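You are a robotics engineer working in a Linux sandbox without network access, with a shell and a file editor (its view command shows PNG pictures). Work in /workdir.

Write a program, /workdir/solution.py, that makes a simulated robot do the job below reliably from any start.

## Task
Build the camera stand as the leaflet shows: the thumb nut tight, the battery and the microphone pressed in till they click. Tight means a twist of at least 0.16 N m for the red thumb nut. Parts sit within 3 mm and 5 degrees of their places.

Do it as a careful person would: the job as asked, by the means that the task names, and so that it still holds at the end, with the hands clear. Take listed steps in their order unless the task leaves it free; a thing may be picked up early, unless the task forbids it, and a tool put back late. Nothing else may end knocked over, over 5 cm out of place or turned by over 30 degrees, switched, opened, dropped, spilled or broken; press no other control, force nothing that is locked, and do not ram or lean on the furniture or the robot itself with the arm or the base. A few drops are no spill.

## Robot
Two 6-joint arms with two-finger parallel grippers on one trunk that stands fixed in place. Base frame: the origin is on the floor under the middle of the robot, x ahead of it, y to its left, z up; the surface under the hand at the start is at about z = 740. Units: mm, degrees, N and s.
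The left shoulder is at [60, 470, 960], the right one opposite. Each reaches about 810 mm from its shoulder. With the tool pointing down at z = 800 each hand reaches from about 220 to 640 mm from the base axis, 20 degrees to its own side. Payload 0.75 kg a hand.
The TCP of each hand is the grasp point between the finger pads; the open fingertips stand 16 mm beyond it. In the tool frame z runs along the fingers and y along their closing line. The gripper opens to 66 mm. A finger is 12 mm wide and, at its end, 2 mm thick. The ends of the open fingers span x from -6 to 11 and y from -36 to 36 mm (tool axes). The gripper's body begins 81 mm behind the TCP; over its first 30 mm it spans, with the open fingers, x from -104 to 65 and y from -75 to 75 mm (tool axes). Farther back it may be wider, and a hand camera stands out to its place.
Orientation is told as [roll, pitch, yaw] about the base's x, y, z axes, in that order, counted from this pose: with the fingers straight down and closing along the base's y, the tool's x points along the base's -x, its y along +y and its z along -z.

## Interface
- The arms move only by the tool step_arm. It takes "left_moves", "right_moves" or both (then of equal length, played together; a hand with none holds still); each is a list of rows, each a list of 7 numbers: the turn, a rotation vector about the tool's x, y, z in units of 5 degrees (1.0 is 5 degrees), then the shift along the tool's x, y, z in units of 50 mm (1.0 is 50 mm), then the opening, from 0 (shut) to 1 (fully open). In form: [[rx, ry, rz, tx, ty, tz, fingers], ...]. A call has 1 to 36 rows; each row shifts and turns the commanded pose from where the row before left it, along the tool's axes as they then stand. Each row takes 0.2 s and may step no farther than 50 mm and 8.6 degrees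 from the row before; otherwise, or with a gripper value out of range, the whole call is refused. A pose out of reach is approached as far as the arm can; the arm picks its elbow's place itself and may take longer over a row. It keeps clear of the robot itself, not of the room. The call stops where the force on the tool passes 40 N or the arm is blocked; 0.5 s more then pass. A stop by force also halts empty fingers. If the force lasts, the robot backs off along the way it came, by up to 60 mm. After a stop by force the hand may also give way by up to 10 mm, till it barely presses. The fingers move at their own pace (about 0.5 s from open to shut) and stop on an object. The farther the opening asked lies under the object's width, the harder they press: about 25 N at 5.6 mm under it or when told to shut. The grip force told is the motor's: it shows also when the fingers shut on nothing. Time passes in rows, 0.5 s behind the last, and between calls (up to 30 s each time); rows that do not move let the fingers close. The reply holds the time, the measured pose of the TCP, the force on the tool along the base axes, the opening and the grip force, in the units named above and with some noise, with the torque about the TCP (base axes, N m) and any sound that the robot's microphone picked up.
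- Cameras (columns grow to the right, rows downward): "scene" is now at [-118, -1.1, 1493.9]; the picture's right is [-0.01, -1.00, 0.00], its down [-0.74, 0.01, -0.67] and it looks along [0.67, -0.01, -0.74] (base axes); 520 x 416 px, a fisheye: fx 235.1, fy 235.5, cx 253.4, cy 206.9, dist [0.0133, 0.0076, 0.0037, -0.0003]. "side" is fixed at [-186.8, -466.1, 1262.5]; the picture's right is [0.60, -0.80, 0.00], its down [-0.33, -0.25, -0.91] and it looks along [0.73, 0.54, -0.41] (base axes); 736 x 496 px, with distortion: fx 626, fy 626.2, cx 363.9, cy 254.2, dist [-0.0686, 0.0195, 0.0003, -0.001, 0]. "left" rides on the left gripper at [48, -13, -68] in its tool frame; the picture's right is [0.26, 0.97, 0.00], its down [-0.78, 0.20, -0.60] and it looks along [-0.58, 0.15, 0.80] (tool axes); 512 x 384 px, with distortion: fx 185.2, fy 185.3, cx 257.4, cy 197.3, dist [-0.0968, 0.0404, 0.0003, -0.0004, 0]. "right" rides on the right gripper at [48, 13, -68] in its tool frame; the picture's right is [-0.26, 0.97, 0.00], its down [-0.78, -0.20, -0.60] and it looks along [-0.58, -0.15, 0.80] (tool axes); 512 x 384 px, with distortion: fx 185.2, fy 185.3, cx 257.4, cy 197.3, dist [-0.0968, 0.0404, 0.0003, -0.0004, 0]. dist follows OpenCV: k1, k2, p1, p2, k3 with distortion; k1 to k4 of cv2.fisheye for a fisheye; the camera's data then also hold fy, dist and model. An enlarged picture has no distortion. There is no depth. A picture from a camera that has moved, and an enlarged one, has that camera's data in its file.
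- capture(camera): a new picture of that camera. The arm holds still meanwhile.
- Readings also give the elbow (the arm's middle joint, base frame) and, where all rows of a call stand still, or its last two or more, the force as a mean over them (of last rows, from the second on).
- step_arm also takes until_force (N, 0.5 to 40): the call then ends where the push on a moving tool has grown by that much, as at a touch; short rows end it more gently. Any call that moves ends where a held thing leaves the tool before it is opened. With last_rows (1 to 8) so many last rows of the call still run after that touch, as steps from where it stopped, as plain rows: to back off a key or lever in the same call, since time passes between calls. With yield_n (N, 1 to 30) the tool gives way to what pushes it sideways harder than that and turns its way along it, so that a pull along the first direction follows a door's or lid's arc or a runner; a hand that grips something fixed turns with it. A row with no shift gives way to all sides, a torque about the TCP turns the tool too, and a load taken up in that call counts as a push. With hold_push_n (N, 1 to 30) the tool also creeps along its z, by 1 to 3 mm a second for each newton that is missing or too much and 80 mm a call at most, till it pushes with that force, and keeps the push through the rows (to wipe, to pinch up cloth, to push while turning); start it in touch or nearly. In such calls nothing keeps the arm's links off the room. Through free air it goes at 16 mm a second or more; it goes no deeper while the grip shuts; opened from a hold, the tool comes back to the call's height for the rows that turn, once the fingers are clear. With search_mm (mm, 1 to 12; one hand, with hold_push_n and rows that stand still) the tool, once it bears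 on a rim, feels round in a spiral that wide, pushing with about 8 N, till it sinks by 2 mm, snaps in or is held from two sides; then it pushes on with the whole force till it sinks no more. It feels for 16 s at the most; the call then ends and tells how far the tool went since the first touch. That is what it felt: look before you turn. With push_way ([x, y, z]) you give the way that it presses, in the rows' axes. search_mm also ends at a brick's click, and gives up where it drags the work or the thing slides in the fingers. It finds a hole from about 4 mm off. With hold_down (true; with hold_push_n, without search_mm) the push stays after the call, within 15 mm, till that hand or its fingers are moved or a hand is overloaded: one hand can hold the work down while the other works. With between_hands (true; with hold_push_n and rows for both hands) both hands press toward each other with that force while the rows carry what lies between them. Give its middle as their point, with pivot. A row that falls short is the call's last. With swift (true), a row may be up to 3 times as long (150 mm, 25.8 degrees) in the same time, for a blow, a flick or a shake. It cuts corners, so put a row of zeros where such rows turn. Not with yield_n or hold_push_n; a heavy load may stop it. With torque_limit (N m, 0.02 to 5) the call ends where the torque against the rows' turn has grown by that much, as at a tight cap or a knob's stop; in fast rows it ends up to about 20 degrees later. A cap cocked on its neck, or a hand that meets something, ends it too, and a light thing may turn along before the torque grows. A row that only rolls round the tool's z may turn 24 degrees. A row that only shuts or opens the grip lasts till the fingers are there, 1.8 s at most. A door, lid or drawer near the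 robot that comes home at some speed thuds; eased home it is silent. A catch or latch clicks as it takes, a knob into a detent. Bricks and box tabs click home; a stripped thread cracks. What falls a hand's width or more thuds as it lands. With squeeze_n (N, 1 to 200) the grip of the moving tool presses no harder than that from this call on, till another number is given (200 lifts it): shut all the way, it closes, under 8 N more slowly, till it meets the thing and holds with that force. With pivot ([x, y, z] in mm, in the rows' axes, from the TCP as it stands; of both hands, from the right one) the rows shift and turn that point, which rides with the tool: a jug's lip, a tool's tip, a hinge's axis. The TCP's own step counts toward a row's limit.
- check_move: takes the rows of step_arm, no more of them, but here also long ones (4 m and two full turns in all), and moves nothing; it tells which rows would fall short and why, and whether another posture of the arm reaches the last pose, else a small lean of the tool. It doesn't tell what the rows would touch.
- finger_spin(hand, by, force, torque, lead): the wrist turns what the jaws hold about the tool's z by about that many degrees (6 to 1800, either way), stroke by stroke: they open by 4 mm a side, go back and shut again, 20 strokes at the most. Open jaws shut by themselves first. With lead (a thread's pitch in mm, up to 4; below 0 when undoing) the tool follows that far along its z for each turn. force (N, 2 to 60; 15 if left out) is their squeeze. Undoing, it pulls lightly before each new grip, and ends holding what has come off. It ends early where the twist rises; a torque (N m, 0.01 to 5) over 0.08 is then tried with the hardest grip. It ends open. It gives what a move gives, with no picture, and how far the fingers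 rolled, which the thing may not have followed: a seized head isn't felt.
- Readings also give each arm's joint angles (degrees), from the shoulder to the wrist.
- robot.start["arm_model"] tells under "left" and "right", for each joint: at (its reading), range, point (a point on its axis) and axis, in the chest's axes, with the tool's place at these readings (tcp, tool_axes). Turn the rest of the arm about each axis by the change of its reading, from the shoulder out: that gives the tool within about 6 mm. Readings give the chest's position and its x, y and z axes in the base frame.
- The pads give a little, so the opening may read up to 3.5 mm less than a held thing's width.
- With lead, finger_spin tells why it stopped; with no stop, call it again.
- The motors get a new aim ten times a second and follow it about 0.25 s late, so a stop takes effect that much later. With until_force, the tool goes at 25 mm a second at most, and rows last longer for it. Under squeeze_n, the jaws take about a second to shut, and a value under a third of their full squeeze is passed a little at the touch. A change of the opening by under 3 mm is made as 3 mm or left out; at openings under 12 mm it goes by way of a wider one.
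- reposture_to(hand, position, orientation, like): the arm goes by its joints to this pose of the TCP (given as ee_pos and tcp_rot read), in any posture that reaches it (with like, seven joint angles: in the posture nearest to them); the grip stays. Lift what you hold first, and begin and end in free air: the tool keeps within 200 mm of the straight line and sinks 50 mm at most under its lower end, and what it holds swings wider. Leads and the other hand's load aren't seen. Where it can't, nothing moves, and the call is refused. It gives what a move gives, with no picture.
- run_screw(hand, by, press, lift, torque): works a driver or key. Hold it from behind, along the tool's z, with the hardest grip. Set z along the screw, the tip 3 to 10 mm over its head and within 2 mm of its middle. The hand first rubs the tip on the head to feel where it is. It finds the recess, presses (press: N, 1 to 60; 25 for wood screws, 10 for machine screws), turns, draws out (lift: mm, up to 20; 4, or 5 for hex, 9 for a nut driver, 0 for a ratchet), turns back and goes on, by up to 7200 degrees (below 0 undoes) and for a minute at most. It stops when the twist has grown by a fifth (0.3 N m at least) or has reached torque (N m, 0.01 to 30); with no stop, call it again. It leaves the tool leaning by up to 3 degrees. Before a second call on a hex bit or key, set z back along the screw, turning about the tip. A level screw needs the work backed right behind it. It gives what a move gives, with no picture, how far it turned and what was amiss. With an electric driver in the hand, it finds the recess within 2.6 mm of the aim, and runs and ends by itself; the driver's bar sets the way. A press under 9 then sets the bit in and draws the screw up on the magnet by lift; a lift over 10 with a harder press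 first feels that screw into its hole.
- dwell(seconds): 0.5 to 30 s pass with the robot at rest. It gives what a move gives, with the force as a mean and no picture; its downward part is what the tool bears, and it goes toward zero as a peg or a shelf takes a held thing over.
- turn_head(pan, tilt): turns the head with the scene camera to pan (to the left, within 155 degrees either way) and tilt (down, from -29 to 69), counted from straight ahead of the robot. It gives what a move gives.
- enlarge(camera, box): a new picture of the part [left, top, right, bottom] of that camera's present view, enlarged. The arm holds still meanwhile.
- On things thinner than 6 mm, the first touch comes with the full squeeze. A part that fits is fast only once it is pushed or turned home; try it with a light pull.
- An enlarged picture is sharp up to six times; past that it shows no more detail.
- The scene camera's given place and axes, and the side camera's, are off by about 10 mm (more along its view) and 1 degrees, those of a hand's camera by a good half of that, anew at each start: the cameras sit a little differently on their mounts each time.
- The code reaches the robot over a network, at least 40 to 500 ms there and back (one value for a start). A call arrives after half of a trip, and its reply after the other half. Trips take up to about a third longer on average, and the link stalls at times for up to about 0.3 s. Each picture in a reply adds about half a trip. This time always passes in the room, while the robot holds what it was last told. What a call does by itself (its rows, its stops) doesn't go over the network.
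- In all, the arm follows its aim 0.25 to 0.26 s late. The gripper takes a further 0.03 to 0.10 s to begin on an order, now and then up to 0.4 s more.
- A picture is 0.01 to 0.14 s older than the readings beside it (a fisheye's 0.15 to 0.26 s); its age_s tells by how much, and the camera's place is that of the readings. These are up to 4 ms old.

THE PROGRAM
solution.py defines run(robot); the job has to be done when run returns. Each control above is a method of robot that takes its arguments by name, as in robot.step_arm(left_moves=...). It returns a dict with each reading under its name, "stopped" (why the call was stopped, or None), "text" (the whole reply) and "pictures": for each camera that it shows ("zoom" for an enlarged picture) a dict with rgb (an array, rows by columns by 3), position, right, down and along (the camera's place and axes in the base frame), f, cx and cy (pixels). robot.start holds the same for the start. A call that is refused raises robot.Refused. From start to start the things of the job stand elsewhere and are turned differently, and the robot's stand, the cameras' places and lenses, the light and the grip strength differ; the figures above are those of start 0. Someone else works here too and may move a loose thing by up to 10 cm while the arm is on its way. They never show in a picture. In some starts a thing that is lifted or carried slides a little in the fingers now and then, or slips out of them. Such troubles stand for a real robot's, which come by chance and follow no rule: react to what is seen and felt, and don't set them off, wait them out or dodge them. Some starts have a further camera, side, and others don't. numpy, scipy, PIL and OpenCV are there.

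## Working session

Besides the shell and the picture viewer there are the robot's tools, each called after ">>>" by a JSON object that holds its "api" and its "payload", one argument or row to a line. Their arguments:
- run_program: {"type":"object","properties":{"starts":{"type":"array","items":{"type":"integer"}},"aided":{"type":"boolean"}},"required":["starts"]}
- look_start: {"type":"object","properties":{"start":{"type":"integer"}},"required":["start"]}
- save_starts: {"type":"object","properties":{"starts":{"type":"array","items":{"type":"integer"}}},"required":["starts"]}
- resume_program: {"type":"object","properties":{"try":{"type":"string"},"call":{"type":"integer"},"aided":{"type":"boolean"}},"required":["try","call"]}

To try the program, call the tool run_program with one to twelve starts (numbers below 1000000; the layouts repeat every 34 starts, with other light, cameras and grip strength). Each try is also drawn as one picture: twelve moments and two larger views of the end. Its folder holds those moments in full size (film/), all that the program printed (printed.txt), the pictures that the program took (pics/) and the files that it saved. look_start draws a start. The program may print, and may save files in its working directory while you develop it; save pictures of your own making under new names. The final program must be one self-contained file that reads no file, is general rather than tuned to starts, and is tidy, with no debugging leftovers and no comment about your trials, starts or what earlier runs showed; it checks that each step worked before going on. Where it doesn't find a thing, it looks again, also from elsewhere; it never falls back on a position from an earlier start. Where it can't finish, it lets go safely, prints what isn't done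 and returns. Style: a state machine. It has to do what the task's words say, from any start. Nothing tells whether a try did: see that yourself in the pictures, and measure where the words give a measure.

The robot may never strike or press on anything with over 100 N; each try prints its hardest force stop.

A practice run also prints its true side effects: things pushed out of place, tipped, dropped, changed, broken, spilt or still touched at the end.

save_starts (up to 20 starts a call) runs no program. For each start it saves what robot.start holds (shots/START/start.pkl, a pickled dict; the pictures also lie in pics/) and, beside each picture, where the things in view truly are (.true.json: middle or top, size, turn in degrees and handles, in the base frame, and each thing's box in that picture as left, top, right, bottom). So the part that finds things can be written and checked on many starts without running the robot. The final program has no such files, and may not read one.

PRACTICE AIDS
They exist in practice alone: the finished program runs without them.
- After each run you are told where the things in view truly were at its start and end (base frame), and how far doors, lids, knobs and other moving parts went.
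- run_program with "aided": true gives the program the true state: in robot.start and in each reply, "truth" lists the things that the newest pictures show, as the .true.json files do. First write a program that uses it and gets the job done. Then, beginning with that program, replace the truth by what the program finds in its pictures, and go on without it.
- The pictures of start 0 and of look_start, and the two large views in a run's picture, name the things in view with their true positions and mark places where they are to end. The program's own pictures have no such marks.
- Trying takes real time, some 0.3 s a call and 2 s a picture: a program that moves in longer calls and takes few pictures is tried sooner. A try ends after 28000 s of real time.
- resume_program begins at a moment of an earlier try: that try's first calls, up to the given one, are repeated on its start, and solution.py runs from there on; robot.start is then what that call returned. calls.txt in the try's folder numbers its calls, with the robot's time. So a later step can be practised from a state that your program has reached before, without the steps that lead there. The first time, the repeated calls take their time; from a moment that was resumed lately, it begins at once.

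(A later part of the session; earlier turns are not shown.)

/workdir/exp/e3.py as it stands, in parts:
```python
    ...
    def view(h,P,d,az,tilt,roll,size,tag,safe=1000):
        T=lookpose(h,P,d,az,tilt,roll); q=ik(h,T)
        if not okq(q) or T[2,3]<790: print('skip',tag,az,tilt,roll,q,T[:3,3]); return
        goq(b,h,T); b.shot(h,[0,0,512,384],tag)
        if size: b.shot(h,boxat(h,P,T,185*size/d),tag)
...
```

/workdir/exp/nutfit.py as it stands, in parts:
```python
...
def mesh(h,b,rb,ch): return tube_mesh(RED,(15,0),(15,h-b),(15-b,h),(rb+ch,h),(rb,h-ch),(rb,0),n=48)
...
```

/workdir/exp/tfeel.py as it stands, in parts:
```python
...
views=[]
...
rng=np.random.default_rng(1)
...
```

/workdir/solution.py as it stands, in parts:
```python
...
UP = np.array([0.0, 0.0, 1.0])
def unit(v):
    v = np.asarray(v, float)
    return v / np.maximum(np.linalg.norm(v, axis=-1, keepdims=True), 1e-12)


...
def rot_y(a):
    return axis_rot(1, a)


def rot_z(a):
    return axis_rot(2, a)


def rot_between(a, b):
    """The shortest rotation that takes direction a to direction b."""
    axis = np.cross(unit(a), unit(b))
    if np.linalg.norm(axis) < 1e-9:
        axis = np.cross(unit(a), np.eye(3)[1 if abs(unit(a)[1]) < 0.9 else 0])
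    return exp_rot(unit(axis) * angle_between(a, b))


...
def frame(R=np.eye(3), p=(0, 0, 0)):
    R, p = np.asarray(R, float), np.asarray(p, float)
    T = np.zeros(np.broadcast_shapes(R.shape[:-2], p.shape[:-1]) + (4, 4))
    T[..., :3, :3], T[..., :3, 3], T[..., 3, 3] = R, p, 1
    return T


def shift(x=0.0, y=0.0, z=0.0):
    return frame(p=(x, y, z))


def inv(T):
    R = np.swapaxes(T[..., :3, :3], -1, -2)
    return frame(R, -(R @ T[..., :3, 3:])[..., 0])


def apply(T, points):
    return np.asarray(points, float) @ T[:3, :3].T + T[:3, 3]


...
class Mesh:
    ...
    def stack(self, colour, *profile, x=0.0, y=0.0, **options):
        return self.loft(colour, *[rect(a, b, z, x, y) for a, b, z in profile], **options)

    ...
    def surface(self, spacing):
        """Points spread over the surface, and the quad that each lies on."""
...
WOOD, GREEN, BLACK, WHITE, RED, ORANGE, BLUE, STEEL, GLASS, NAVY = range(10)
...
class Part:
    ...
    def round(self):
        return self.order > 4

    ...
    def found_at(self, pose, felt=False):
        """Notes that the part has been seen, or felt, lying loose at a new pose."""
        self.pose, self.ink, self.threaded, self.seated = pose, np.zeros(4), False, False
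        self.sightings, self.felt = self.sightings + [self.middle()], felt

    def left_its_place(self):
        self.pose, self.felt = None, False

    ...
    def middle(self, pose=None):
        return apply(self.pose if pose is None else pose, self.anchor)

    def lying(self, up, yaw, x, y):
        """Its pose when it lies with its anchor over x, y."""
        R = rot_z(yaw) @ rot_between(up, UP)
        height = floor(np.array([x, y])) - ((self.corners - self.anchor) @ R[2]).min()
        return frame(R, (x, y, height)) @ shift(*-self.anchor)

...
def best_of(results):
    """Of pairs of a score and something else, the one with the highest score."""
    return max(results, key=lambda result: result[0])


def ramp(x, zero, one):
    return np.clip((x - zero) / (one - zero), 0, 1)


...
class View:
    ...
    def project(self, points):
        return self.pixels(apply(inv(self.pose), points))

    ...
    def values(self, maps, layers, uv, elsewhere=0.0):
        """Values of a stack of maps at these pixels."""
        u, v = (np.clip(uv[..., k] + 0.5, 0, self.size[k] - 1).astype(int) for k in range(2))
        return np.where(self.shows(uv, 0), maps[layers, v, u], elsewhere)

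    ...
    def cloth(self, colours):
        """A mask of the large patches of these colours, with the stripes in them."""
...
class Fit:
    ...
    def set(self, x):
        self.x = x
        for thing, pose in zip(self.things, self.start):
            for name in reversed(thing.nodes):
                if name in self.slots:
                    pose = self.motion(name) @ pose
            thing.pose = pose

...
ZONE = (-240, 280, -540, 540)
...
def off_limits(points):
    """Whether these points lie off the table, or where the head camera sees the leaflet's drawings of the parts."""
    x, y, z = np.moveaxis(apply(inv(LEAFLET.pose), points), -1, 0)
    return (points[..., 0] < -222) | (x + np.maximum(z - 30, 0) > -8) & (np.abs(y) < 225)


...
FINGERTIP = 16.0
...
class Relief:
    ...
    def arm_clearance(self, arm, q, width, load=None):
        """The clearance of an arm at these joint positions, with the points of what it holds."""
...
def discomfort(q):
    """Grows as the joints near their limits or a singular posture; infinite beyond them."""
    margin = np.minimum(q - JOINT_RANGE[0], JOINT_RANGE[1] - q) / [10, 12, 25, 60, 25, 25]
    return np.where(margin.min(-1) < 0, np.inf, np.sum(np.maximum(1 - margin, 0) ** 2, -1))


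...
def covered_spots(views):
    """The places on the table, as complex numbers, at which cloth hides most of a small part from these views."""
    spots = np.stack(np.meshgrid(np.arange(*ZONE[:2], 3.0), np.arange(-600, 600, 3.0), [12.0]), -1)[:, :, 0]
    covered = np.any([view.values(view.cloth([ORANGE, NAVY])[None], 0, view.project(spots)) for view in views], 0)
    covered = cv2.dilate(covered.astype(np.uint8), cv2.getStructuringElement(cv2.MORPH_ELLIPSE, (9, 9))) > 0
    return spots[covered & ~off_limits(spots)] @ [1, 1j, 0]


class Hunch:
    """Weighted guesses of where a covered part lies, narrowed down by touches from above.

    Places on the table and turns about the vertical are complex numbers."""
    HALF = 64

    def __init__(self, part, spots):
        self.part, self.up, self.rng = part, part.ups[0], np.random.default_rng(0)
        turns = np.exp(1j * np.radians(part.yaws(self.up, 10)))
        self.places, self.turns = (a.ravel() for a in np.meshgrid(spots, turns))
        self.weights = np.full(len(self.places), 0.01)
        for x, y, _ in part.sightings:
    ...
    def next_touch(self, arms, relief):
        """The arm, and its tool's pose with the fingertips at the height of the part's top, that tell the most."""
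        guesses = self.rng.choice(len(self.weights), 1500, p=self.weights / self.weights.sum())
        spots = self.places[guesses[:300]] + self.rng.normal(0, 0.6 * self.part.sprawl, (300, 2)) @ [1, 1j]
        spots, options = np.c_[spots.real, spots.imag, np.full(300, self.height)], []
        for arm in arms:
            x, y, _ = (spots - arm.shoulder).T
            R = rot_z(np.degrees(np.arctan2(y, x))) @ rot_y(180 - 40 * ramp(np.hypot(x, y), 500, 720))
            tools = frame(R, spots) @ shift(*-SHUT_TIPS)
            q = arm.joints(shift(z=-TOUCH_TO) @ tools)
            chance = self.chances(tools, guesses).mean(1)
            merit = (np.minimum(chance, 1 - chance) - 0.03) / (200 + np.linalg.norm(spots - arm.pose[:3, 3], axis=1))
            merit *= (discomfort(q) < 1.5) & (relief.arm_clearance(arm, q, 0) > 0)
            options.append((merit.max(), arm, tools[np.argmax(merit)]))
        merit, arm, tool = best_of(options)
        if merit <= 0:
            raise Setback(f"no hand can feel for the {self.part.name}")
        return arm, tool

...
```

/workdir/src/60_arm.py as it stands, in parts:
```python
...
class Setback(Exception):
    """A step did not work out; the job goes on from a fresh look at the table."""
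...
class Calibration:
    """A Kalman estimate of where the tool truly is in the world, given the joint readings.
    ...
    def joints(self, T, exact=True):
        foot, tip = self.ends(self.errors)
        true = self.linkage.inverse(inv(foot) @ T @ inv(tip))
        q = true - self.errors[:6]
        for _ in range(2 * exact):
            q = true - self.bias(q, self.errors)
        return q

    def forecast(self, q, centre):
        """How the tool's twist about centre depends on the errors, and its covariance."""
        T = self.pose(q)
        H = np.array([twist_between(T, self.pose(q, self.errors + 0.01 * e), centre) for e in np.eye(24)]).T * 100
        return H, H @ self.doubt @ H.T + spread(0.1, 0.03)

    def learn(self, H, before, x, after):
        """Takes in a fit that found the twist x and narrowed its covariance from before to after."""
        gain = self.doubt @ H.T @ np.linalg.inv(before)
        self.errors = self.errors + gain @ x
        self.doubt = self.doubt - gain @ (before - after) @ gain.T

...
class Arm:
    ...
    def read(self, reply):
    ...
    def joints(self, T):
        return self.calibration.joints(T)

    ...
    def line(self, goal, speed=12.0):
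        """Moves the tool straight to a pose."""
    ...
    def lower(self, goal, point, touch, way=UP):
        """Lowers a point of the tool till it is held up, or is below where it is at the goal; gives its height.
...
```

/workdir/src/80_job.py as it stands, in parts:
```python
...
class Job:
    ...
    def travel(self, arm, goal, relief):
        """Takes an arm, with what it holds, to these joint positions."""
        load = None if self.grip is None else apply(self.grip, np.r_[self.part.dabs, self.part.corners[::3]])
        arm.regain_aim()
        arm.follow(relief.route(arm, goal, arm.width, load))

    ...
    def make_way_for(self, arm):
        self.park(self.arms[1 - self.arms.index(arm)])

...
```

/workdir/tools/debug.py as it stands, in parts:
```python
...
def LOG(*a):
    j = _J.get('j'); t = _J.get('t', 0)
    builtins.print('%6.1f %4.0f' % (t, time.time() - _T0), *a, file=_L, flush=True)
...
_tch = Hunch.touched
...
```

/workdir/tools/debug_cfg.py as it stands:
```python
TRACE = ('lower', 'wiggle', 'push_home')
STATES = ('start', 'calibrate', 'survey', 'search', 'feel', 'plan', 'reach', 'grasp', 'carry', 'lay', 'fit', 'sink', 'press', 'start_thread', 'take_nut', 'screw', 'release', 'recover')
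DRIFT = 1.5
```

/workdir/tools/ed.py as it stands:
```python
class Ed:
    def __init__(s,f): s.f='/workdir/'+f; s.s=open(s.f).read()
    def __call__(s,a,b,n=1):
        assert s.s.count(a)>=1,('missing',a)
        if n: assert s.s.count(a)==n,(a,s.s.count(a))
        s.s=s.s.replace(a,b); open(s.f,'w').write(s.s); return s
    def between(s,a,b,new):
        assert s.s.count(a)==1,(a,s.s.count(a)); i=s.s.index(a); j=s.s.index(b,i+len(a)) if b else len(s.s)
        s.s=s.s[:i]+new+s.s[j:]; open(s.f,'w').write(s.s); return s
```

```bash
cd /workdir; grep -E "touch|HIDDEN|PRINT|== feel|width|move |held" runs/034_start23/log.txt | cut -c1-150 | head -60; echo; grep -E "touch|HIDDEN|PRINT|== feel|width|move |held" runs/034_start115/log.txt | cut -c1-120 | head -64
```

```text
  98.9  186   move counterweight right cost 4.6  w 38 RELAY [-120.  -20.    9.] t0.0 y15 tilts 15 15 [  6.  41.  88.  11.  39. -48.] [57. 59. 51. -2. 
 162.1  194 == feel counterweight call 18
 187.6  207     touch [  45.9 -474.8   17.9] best (45-453j) 0 0.09 
 208.9  219     touch [  50.6 -457.3   19.1] best (45-453j) 0 0.30 
 229.7  232     touch [  54.9 -468.6   18.5] best (36-453j) 0 0.27 
 252.1  244     touch [  34.7 -466.    18.7] best (51-447j) 0 0.29 
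 272.1  255     touch [  32.9 -452.    13.7] best (57-447j) 0 0.21 
 292.1  267     touch [  57.1 -450.9   19.5] best (57-447j) 0 0.46 
 313.4  281     touch [  49.9 -462.3   19. ] best (57-441j) 0 0.55 
 333.4  294     touch [  72.9 -458.2   19.9] best (63-444j) 0 0.64 
 353.6  306     touch [  77.1 -461.9   19.9] best (66-447j) 0 0.59 
 373.6  317     touch [  83.9 -459.3   13.3] best (63-444j) 0 0.86 
 394.8  330     touch [  78.5 -463.4   19.8] best (66-447j) 0 0.82 
 416.1  342     touch [  56.9 -466.    19.4] best (66-447j) 0 0.75 
 436.1  354     touch [  47.5 -435.6   12.1] best (66-447j) 0 0.63 
 456.2  366     touch [  55.1 -465.7   19.5] best (66-447j) 0 0.57 
 477.5  379     touch [  80.2 -467.1   20. ] best (72-453j) 0 0.58 
 498.6  391     touch [  86.4 -470.2   19.9] best (75-456j) 0 0.86 
 519.8  404     touch [  83.8 -476.6   20. ] best (75-459j) 0 0.88 
 539.6  414     touch [  88.7 -476.    14.7] best (75-459j) 0 0.90 
 559.8  427     touch [  58.6 -472.1   19.2] best (75-459j) 0 0.89 
 579.9  438     touch [  91.6 -471.9   13.3] best (75-456j) 0 0.81 
 601.1  451     touch [  58.5 -473.7   19.3] best (72-459j) 0 0.83 
 621.0  463     touch [  68.5 -479.2   19.5] best (72-459j) 0 0.69 
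 642.4  475     touch [  49.  -458.7   18.7] best (75-459j) 0 0.87 
 664.0  488     touch [  51.7 -463.    19. ] best (75-459j) 0 0.84 
 685.5  502     touch [  60.3 -478.1   19.2] best (72-462j) 0 0.81 
 706.6  516     touch [  52.3 -469.9   18.8] best (75-459j) 0 0.94 FOUND [  73.44 -460.08   12.  ] [  73.4 -460.1    0. ] t0.0 y0
 718.3  532   move counterweight right cost 4.6  w 38 RELAY [-120.  -20.    9.] t0.0 y-30 tilts 15 15 [  3.  50.  69.  13.  60. -94.] [57. 58. 52. -2.
 758.5  556   width 37.3
 768.5  568   held: off [ 2.7 -0.4 35.7 -0.4  0.5 -0.2] target moved [0. 0. 0. 0. 0. 0.] grip [-1.5 -0.6  0.   0.3  0.3 -0. ] w 37.3
 802.4  608   move thumb nut right cost 5.3  w 30 RELAY [-120. -110.    9.] t0.0 y30 tilts 2 0 [14. 37. 95. -3. 48. 44.] [52. 53. 62. -4. 64. 52.]
 836.0  629   width 28.7
 843.4  637   held: off [-0.1  3.2 38.7  0.3  0.9  0.1] target moved [0. 0. 0. 0. 0. 0.] grip [-0.2  0.4  0.9  0.1  0.7  0. ] w 28.7

  89.6  179   move counterweight right cost 4.6  w 38 RELAY [-110. -110.    9.] t0.0 y45 tilts 2 0 [11. 41. 88. -4. 53. 
 134.6  187 == feel counterweight call 18
 155.3  199     touch [  53.9 -473.1   24.8] best (45-462j) 0 0.32 
 172.1  209     touch [  59.9 -479.4   24.8] best (48-465j) 0 0.38 
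 188.8  218     touch [  69.2 -476.3   13.1] best (45-465j) 0 0.50 
 205.0  227     touch [  64.9 -458.3   14.4] best (42-471j) 0 0.63 
 222.0  238     touch [  66.  -460.5   24.6] best (45-468j) 0 0.76 
 238.9  248     touch [  60.  -450.2   14.5] best (45-471j) 0 0.79 
 255.6  259     touch [  58.4 -450.    14.8] best (45-471j) 0 0.80 
 274.6  273     touch [  64.4 -454.6   13.9] best (45-471j) 0 0.79 
 293.3  287     touch [  48.7 -446.7   14.9] best (45-471j) 0 0.81 
 309.2  299     touch [  39.3 -452.7   24.9] best (45-471j) 0 0.91 FOUND [  43.38 -470.03   12.  ] [  43.4 -470.     0. 
 319.2  317   move counterweight right cost 4.7  w 38 RELAY [-110. -110.    9.] t0.0 y0 tilts 0 0 [10. 40. 91. -7. 50.  
 353.7  338   width 37.2
 361.5  347   held: off [ 0.2 -3.9 37.9 -0.2  1.3 -0.4] target moved [0. 0. 0. 0. 0. 0.] grip [-0.6 -1.   2.9 -0.8  0.6 
 391.9  385   move thumb nut right cost 7.2  w 30 RELAY [   0. -520.    0.] t0.0 y-15 tilts 0 0 [51. 37. 95. -7. 48. 33.
 425.1  407   width 28.8
 431.7  415   held: off [ 0.7  0.2 38.4  0.6 -0.3 -0.8] target moved [0. 0. 0. 0. 0. 0.] grip [-0.8 -0.7  0.  -0.1 -0.  
 452.3  432 HIDDEN thumb nut [   0. -520.    9.] [   0. -520.    0.] t0.0 y-15
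 459.1  444 == feel thumb nut call 224
 485.3  455     touch [  30.4 -462.7    3.4] best (51-459j) 0 0.08 
 502.3  464     touch [  50.6 -459.9    4.7] best (42-447j) 0 0.01 
 518.3  472     touch [  46.9 -489.2    5.2] best (42-447j) 0 0.01 
 537.2  483     touch [  11.3 -488.9    2.5] best (42-447j) 0 0.01 
 555.1  492     touch [ -12.3 -466.8    3.4] best (42-447j) 0 0.01 
 573.6  503     touch [  31.6 -516.9    4.8] best (42-447j) 0 0.01 
 590.8  513     touch [  79.3 -503.4    5.8] best (42-447j) 0 0.01 
 606.9  522     touch [  78.6 -476.7    4.6] best (42-447j) 0 0.01 
 625.6  534     touch [   8.5 -515.9   13.5] best (9-510j) 0 0.10 
 643.3  546     touch [   4.1 -521.8   13.3] best (9-510j) 0 0.17 
 661.0  557     touch [  16.6 -528.4    2.9] best (6-510j) 0 0.28 
 678.3  567     touch [  12.  -501.4    3.7] best (-6-516j) 0 0.47 
 694.1  575     touch [  12.2 -514.3    3.8] best (-9-516j) 0 0.42 
 709.0  583     touch [   7.8 -520.     4.1] best (-9-513j) 0 0.29 
 725.9  594     touch [   0.1 -519.1   14. ] best (-9-513j) 0 0.55 
 741.6  603     touch [  -8.6 -531.6    4.8] best (-9-513j) 0 0.83 
 756.3  611     touch [   4.1 -524.     5.2] best (-9-510j) 0 0.80 
 772.1  622     touch [   0.2 -524.9    3.6] best (-9-510j) 0 0.78 
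 787.9  631     touch [   4.4 -520.8    2.9] best (-9-507j) 0 0.61 
 802.6  639     touch [  -2.4 -520.6    5.1] best (-9-507j) 0 0.32 
 818.7  649     touch [  -9.8 -507.    13.9] best (-9-507j) 0 0.82 
 835.5  660     touch [ -24.3 -498.    13.7] best (-9-507j) 0 0.86 
 851.3  669     touch [  -9.  -490.9    4.9] best (-9-507j) 0 0.87 
 866.1  677     touch [ -15.  -491.5    4. ] best (-9-507j) 0 0.85 
 882.0  686     touch [   7.4 -498.8    3.8] best (-12-510j) 0 0.85 
 895.8  693     touch [  -6.3 -493.1    5.1] best (-12-510j) 0 0.77 
 909.6  701     touch [  -9.4 -495.4    5.1] best (-12-510j) 0 0.55 
 923.7  708     touch [   0.3 -503.9    5.9] best (-18-513j) 0 0.55 
 937.8  716     touch [  -4.5 -515.1    4.7] best (-27-510j) 0 0.54 
 952.6  725     touch [ -12.2 -499.3    5.2] best (-27-513j) 0 0.32 
 966.8  733     touch [ -19.6 -504.9    5.9] best (-39-492j) 0 0.09 
 980.9  740     touch [ -36.5 -497.6    5.7] best (42-447j) 0 0.01 
 996.1  748     touch [ -34.6 -450.6    3.5] best (42-447j) 0 0.02 
1010.6  756     touch [ -49.  -478.4    3.4] best (42-447j) 0 0.02 
1025.8  764     touch [  67.9 -530.     5.2] best (42-447j) 0 0.02 
1039.9  771     touch [  51.9 -548.7    4.8] best (42-447j) 0 0.02 
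1055.2  778     touch [  89.9 -534.9    4.7] best (42-447j) 0 0.02 
1070.7  786     touch [  37.7 -459.7    4.5] best (-27-513j) 0 0.02 
1087.1  797     touch [ -34.9 -521.4   13.6] best (-27-513j) 0 0.24 
1103.0  807     touch [ -23.  -514.9   13.8] best (-27-513j) 0 0.50 
1115.7  814     touch [ -17.7 -501.2    4.9] best (-24-519j) 0 0.37 
1128.3  821     touch [ -15.9 -507.9    6. ] best (-39-513j) 0 0.26 
1142.4  830     touch [ -14.1 -518.     5.3] best (-39-513j) 0 0.35 
1156.3  838     touch [ -31.9 -505.3    5. ] best (-36-525j) 0 0.53 
```

```bash
cd /workdir && cat > src/75_feel.py <<'X'
# ---------------------------------------------------------------- feeling for what is covered

SHUT_TIPS = np.array([3.5, 0.0, FINGERTIP])
TOUCHES = 70
# A touch sets out so far above the part's top, and is a miss once it is so far below it.
TOUCH_FROM, TOUCH_TO = 14.0, 4.0


def covered_spots(views):
    """The places on the table, as complex numbers, at which cloth hides most of a small part from these views."""
    spots = np.stack(np.meshgrid(np.arange(*ZONE[:2], 3.0), np.arange(-600, 600, 3.0), [12.0]), -1)[:, :, 0]
    covered = np.any([view.values(view.cloth([ORANGE, NAVY])[None], 0, view.project(spots)) for view in views], 0)
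    covered = cv2.dilate(covered.astype(np.uint8), cv2.getStructuringElement(cv2.MORPH_ELLIPSE, (9, 9))) > 0
    return spots[covered & ~off_limits(spots)] @ [1, 1j, 0]


def entropy(chance):
    return -chance * np.log(chance) - (1 - chance) * np.log(1 - chance)


class Hunch:
    """Weighted guesses of where a covered part lies, narrowed down by touches from above.

    Places on the table and turns about the vertical are complex numbers."""
    GUESSES, HALF = 100000, 64

    def __init__(self, part, spots):
        self.part, self.up, self.rng = part, part.ups[0], np.random.default_rng(len(part.sightings))
        self.places = self.rng.choice(spots, self.GUESSES) + self.scatter(2, self.GUESSES)
        self.turns = np.exp(2j * np.pi * self.rng.random(self.GUESSES))
        self.weights = np.full(self.GUESSES, 0.01)
        for x, y, _ in part.sightings:
            distance = np.abs(self.places - complex(x, y))
            self.weights += 5 * np.exp(-0.5 * (distance / 8) ** 2) + 0.2 * np.exp(-0.5 * (distance / 60) ** 2)
        self.weights /= self.weights.sum()
        points = (np.r_[part.skin, part.corners] - part.anchor) @ rot_between(self.up, UP).T
        self.height = np.ptp(points[:, 2])
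        top = np.round(points[points[:, 2] > points[:, 2].max() - TOUCH_TO, :2] + self.HALF).astype(np.int32)
        face = cv2.fillConvexPoly(np.zeros((2 * self.HALF,) * 2, np.uint8), cv2.convexHull(top), 1)
        self.outside = cv2.distanceTransform(1 - face, cv2.DIST_L2, 5) - cv2.distanceTransform(face, cv2.DIST_L2, 5)

    def scatter(self, mm, count):
        return self.rng.normal(0, mm, (count, 2)) @ [1, 1j]

    def sample(self, count):
        return self.rng.choice(self.GUESSES, count, p=self.weights)

    def gaps(self, tools, guesses=slice(None)):
        """For each pose of the tool and each guess: how far the fingertips are beside the part's top,
        and how likely they land on it."""
        ends = (tools @ shift(*SHUT_TIPS) @ np.array([[-4, 4], [0, 0], [0, 0], [1, 1]])).swapaxes(1, 2) @ [1, 1j, 0, 0]
        local = (ends[..., None] - self.places[guesses]) / self.turns[guesses]
        column, row = (np.clip(a + self.HALF + 0.5, 0, 2 * self.HALF - 1).astype(int) for a in (local.real, local.imag))
        gaps = self.outside[row, column].min(1)
        return gaps, 0.01 + 0.96 * ramp(gaps, 4, -4)

    def next_touch(self, arms, relief):
        """The arm, and its tool's pose with the fingertips at the height of the part's top, that tell the most."""
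        guesses, options = self.sample(1500), []
        spots = self.places[guesses[:300]] + self.scatter(0.6 * self.part.sprawl, 300)
        spots = np.c_[spots.real, spots.imag, np.full(len(spots), self.height)]
        for arm in arms:
            x, y, _ = (spots - arm.shoulder).T
            R = rot_z(np.degrees(np.arctan2(y, x))) @ rot_y(180 - 40 * ramp(np.hypot(x, y), 540, 720))
            tools = frame(R, spots) @ shift(*-SHUT_TIPS)
            q, chances = arm.joints(shift(z=-TOUCH_TO) @ tools), self.gaps(tools, guesses)[1]
            merit = entropy(chances.mean(1)) - entropy(chances).mean(1)
            merit /= 200 + np.linalg.norm(spots - arm.pose[:3, 3], axis=1)
            merit *= (discomfort(q) < 1.5) & (relief.arm_clearance(arm, q, 0) > 0)
            options.append((merit.max(), arm, tools[np.argmax(merit)]))
        merit, arm, tool = best_of(options)
        if merit <= 0:
            raise Setback(f"no hand can feel for the {self.part.name}")
        return arm, tool

    def touched(self, tool, hit):
        """Takes in where a touch has ended. It may have dragged the part, or the fingers' flanks have shoved it."""
        x, y, z = apply(tool, SHUT_TIPS)
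        (gaps,), (chances,) = self.gaps(tool[None])
        self.weights *= chances if hit else 1 - chances
        self.weights /= self.weights.sum()
        if self.weights @ self.weights > 20 / self.GUESSES:
            kept = self.sample(self.GUESSES)
            self.places, self.turns, gaps = self.places[kept], self.turns[kept], gaps[kept]
            self.weights = np.full(self.GUESSES, 1 / self.GUESSES)
        shove = np.clip(2 + 0.37 * (self.height - z) - gaps, 0, 7) * (not hit)
        play = np.where(gaps < 5, 1.0, 0.2) + 0.3 * shove
        self.places += shove * np.exp(1j * np.angle(self.places - complex(x, y))) + self.scatter(1, self.GUESSES) * play
        self.turns *= np.exp(1j * self.rng.normal(0, 0.05 * play))

    def pose(self):
        """The part's pose once there is little doubt of it; else None."""
        guesses, order = self.sample(2000), self.part.order if self.up[2] == 1 else 1
        places, turns = self.places[guesses], self.turns[guesses] ** order
        place, turn = complex(np.median(places.real), np.median(places.imag)), turns.mean()
        if np.mean((np.abs(places - place) < 6.5) & (np.abs(np.angle(turns / turn, True)) < 20 * order)) < 0.85:
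            return None
        return self.part.lying(self.up, np.angle(turn, True) / order, place.real, place.imag)


X
cat > /tmp/e.py <<'X'
exec(open('tools/ed.py').read())
e=Ed('src/60_arm.py')
e('''    def moved(self, degrees):
''','''    def learn_height(self, q, point, height):
        """Takes in that a point of the tool is truly at this height."""
        centre = apply(self.pose(q), point)
        H, doubt = self.forecast(q, centre)
        gain = doubt[2] / (doubt[2, 2] + 0.1)
        self.learn(H, doubt, gain * (height - centre[2]), doubt - np.outer(gain, doubt[2]))

    def moved(self, degrees):
''')
e=Ed('src/80_job.py')
e.between('''        """Feels for a part where cloth may hide it, touch by touch''','''        part.left_its_place()
        raise Setback(f"the {part.name} is neither''','''        """Feels for a part where cloth may hide it, touch by touch, with the shut fingertips.

        An arm goes all the way down till it has met the part or the table once, which tells its true height."""
        part, self.move = self.part, None
        hunch, relief, levelled = Hunch(part, self.covered), self.relief(part), set()
        for _ in range(TOUCHES):
            arm, tool = hunch.next_touch(self.arms, relief)
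            depth, leeway = (TOUCH_TO, 4.5) if arm in levelled else (hunch.height + 10, 7.5)
            self.make_way_for(arm)
            arm.opening = 0.0
            self.travel(arm, arm.joints(shift(z=TOUCH_FROM) @ tool), relief)
            held_up = arm.lower(shift(z=3 - depth) @ tool, SHUT_TIPS, depth - 3) > -3
            height = apply(arm.pose, SHUT_TIPS)[2]
            hit = held_up and abs(height - hunch.height) < leeway
            if hit or held_up and height < leeway:
                arm.calibration.learn_height(arm.q, SHUT_TIPS, hunch.height * hit)
                levelled.add(arm)
            hunch.touched(arm.pose, hit)
            arm.line(shift(z=TOUCH_FROM + max(hunch.height - height, 0)) @ arm.pose)
            if (pose := hunch.pose()) is not None:
                part.found_at(pose, felt=True)
                return self.survey
''')
e=Ed('tools/debug.py')
e.between('''def touched(self, tool):''','''Hunch.touched = touched''','''def touched(self, tool, hit):
    _tch(self, tool, hit); g = self.sample(2000); p = self.places[g]; m = complex(np.median(p.real), np.median(p.imag))
    LOG('    touch', apply(tool, SHUT_TIPS).round(1), 'HIT' * int(hit), 'best', np.round(m), '%.2f' % np.mean(abs(p - m) < 6.5))
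_lh = Calibration.learn_height
def learn_height(self, q, point, height):
    a = apply(self.pose(q), point); _lh(self, q, point, height); d = apply(self.pose(q), point) - a
    if np.abs(d).max() > 1: LOG('    touch levelled by', d.round(1))
Calibration.learn_height = learn_height
''')
e=Ed('exp/tfeel.py')
e.between('''            z=max(pts''','''            if pose is not None: break''','''            z=pts[hit,2].max() if hit.any() else 0
            H=z>h.height-TOUCH_TO and hit.sum()>8; z=z if H else h.height-5
            tool=shift(z=z-h.height)@tool
            if H: true=shift(*rng.normal(0,1,2))@true
            else:
                away=unit((part.middle(true)-apply(tool,SHUT_TIPS))*[1,1,0])
                for _ in range(12):
                    l=apply(inv(tool),pts); b=16-l[:,2]
                    if not ((b>0)&(l[:,0]>-1.4-.36*b)&(l[:,0]<8.5+.31*b)&(np.abs(l[:,1])<1.6+.38*b)).any(): break
                    true=shift(*away)@true; pts=pts+away
            pts=apply(true,part.mesh.surface(1.0)[0])
            h.touched(shift(*rng.normal(0,.7,2))@tool,H); pose=h.pose()
''')
X
python3 /tmp/e.py; ./build.sh; awk 'length>120' solution.py; python3 exp/tfeel.py
```

```text
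2531 solution.py
7047
thumb nut 8 [(5, (2.4, 0)), (5, (2.5, 0)), (5, (3.8, 0)), (5, (1.2, 0)), (6, (2.7, 0)), (5, (0.4, 0))] 3s
thumb nut 70 [(17, (1.5, 0)), (18, (2.5, 0)), (32, (3.5, 0)), (6, (2.4, 0)), (11, (7.1, 0)), (22, (2.5, 0))] 9s
thumb nut None [(24, (1.6, 0)), (44, (6.7, 0)), (41, (1.3, 0)), (36, (2.3, 0)), (20, (3.2, 0)), (58, (5.4, 0))] 19s
counterweight 8 [(5, (3.4, 0)), (5, (1.3, 0)), (5, (0.5, 0)), (5, (5.4, 0)), (6, (2.5, 0)), (6, (1.1, 0))] 3s
counterweight None [(12, (3.0, 0)), (11, (5.4, 0)), (37, (3.3, 0)), (41, (0.4, 0)), (22, (1.8, 0)), (11, (1.8, 0))] 14s
battery 60 [(14, (4.8, 4)), (15, (1.7, 9)), (12, (4.0, 0)), (19, (0.4, 9)), (15, (3.3, 15)), (13, (3.2, 4))] 8s
camera 60 [(17, (1.0, 2)), (12, (3.0, 4)), (16, (1.5, 2)), (12, (4.8, 9)), (12, (2.6, 0)), (16, (6.3, 2))] 8s
microphone 60 [(70, None), (70, None), (70, None), (70, None), (70, None), (70, None)] 40s
```

```bash
cd /workdir && ls && wc -l src/*.py solution.py && cat build.sh && cat src/75_feel.py
```

```text
build.sh
exp
pics
runs
shots
solution.py
src
start0
tools
    15 src/00_head.py
   119 src/10_geom.py
   123 src/20_mesh.py
   207 src/30_parts.py
   347 src/40_vision.py
   209 src/50_find.py
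   371 src/60_arm.py
   392 src/70_plan.py
   100 src/75_feel.py
   648 src/80_job.py
  2531 solution.py
  5062 total
#!/bin/bash
# usage: build.sh -> final;   build.sh dev [STOP_AT] [MAX_TRIES] [state.pkl to resume from] [extra.py] -> with the development wrapper
cd /workdir
cat src/*.py > solution.py
if [ "$1" = dev ]; then
cat $5 /dev/null >> solution.py
cat >> solution.py <<X
STOP_AT = "$2"; MAX_TRIES = ${3:-99}; RESUME = "$( [ -n "$4" ] && base64 -w0 $4)"
$(cat tools/debug_cfg.py)
X
cat tools/debug.py >> solution.py
fi
python3 -c "exec(open('solution.py').read())" && rm -f log.txt && wc -l solution.py
# ---------------------------------------------------------------- feeling for what is covered

SHUT_TIPS = np.array([3.5, 0.0, FINGERTIP])
TOUCHES = 70
# A touch sets out so far above the part's top, and is a miss once it is so far below it.
TOUCH_FROM, TOUCH_TO = 14.0, 4.0


def covered_spots(views):
    """The places on the table, as complex numbers, at which cloth hides most of a small part from these views."""
    spots = np.stack(np.meshgrid(np.arange(*ZONE[:2], 3.0), np.arange(-600, 600, 3.0), [12.0]), -1)[:, :, 0]
    covered = np.any([view.values(view.cloth([ORANGE, NAVY])[None], 0, view.project(spots)) for view in views], 0)
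    covered = cv2.dilate(covered.astype(np.uint8), cv2.getStructuringElement(cv2.MORPH_ELLIPSE, (9, 9))) > 0
    return spots[covered & ~off_limits(spots)] @ [1, 1j, 0]


def entropy(chance):
    return -chance * np.log(chance) - (1 - chance) * np.log(1 - chance)


class Hunch:
    """Weighted guesses of where a covered part lies, narrowed down by touches from above.

    Places on the table and turns about the vertical are complex numbers."""
    GUESSES, HALF = 100000, 64

    def __init__(self, part, spots):
        self.part, self.up, self.rng = part, part.ups[0], np.random.default_rng(len(part.sightings))
        self.places = self.rng.choice(spots, self.GUESSES) + self.scatter(2, self.GUESSES)
        self.turns = np.exp(2j * np.pi * self.rng.random(self.GUESSES))
        self.weights = np.full(self.GUESSES, 0.01)
        for x, y, _ in part.sightings:
            distance = np.abs(self.places - complex(x, y))
            self.weights += 5 * np.exp(-0.5 * (distance / 8) ** 2) + 0.2 * np.exp(-0.5 * (distance / 60) ** 2)
        self.weights /= self.weights.sum()
        points = (np.r_[part.skin, part.corners] - part.anchor) @ rot_between(self.up, UP).T
        self.height = np.ptp(points[:, 2])
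        top = np.round(points[points[:, 2] > points[:, 2].max() - TOUCH_TO, :2] + self.HALF).astype(np.int32)
        face = cv2.fillConvexPoly(np.zeros((2 * self.HALF,) * 2, np.uint8), cv2.convexHull(top), 1)
        self.outside = cv2.distanceTransform(1 - face, cv2.DIST_L2, 5) - cv2.distanceTransform(face, cv2.DIST_L2, 5)

    def scatter(self, mm, count):
        return self.rng.normal(0, mm, (count, 2)) @ [1, 1j]

    def sample(self, count):
        return self.rng.choice(self.GUESSES, count, p=self.weights)

    def gaps(self, tools, guesses=slice(None)):
        """For each pose of the tool and each guess: how far the fingertips are beside the part's top,
        and how likely they land on it."""
        ends = (tools @ shift(*SHUT_TIPS) @ np.array([[-4, 4], [0, 0], [0, 0], [1, 1]])).swapaxes(1, 2) @ [1, 1j, 0, 0]
        local = (ends[..., None] - self.places[guesses]) / self.turns[guesses]
        column, row = (np.clip(a + self.HALF + 0.5, 0, 2 * self.HALF - 1).astype(int) for a in (local.real, local.imag))
        gaps = self.outside[row, column].min(1)
        return gaps, 0.01 + 0.96 * ramp(gaps, 4, -4)

    def next_touch(self, arms, relief):
        """The arm, and its tool's pose with the fingertips at the height of the part's top, that tell the most."""
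        guesses, options = self.sample(1500), []
        spots = self.places[guesses[:300]] + self.scatter(0.6 * self.part.sprawl, 300)
        spots = np.c_[spots.real, spots.imag, np.full(len(spots), self.height)]
        for arm in arms:
            x, y, _ = (spots - arm.shoulder).T
            R = rot_z(np.degrees(np.arctan2(y, x))) @ rot_y(180 - 40 * ramp(np.hypot(x, y), 540, 720))
            tools = frame(R, spots) @ shift(*-SHUT_TIPS)
            q, chances = arm.joints(shift(z=-TOUCH_TO) @ tools), self.gaps(tools, guesses)[1]
            merit = entropy(chances.mean(1)) - entropy(chances).mean(1)
            merit /= 200 + np.linalg.norm(spots - arm.pose[:3, 3], axis=1)
            merit *= (discomfort(q) < 1.5) & (relief.arm_clearance(arm, q, 0) > 0)
            options.append((merit.max(), arm, tools[np.argmax(merit)]))
        merit, arm, tool = best_of(options)
        if merit <= 0:
            raise Setback(f"no hand can feel for the {self.part.name}")
        return arm, tool

    def touched(self, tool, hit):
        """Takes in where a touch has ended. It may have dragged the part, or the fingers' flanks have shoved it."""
        x, y, z = apply(tool, SHUT_TIPS)
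        (gaps,), (chances,) = self.gaps(tool[None])
        self.weights *= chances if hit else 1 - chances
        self.weights /= self.weights.sum()
        if self.weights @ self.weights > 20 / self.GUESSES:
            kept = self.sample(self.GUESSES)
            self.places, self.turns, gaps = self.places[kept], self.turns[kept], gaps[kept]
            self.weights = np.full(self.GUESSES, 1 / self.GUESSES)
        shove = np.clip(2 + 0.37 * (self.height - z) - gaps, 0, 7) * (not hit)
        play = np.where(gaps < 5, 1.0, 0.2) + 0.3 * shove
        self.places += shove * np.exp(1j * np.angle(self.places - complex(x, y))) + self.scatter(1, self.GUESSES) * play
        self.turns *= np.exp(1j * self.rng.normal(0, 0.05 * play))

    def pose(self):
        """The part's pose once there is little doubt of it; else None."""
        guesses, order = self.sample(2000), self.part.order if self.up[2] == 1 else 1
        places, turns = self.places[guesses], self.turns[guesses] ** order
        place, turn = complex(np.median(places.real), np.median(places.imag)), turns.mean()
        if np.mean((np.abs(places - place) < 6.5) & (np.abs(np.angle(turns / turn, True)) < 20 * order)) < 0.85:
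            return None
        return self.part.lying(self.up, np.angle(turn, True) / order, place.real, place.imag)
```

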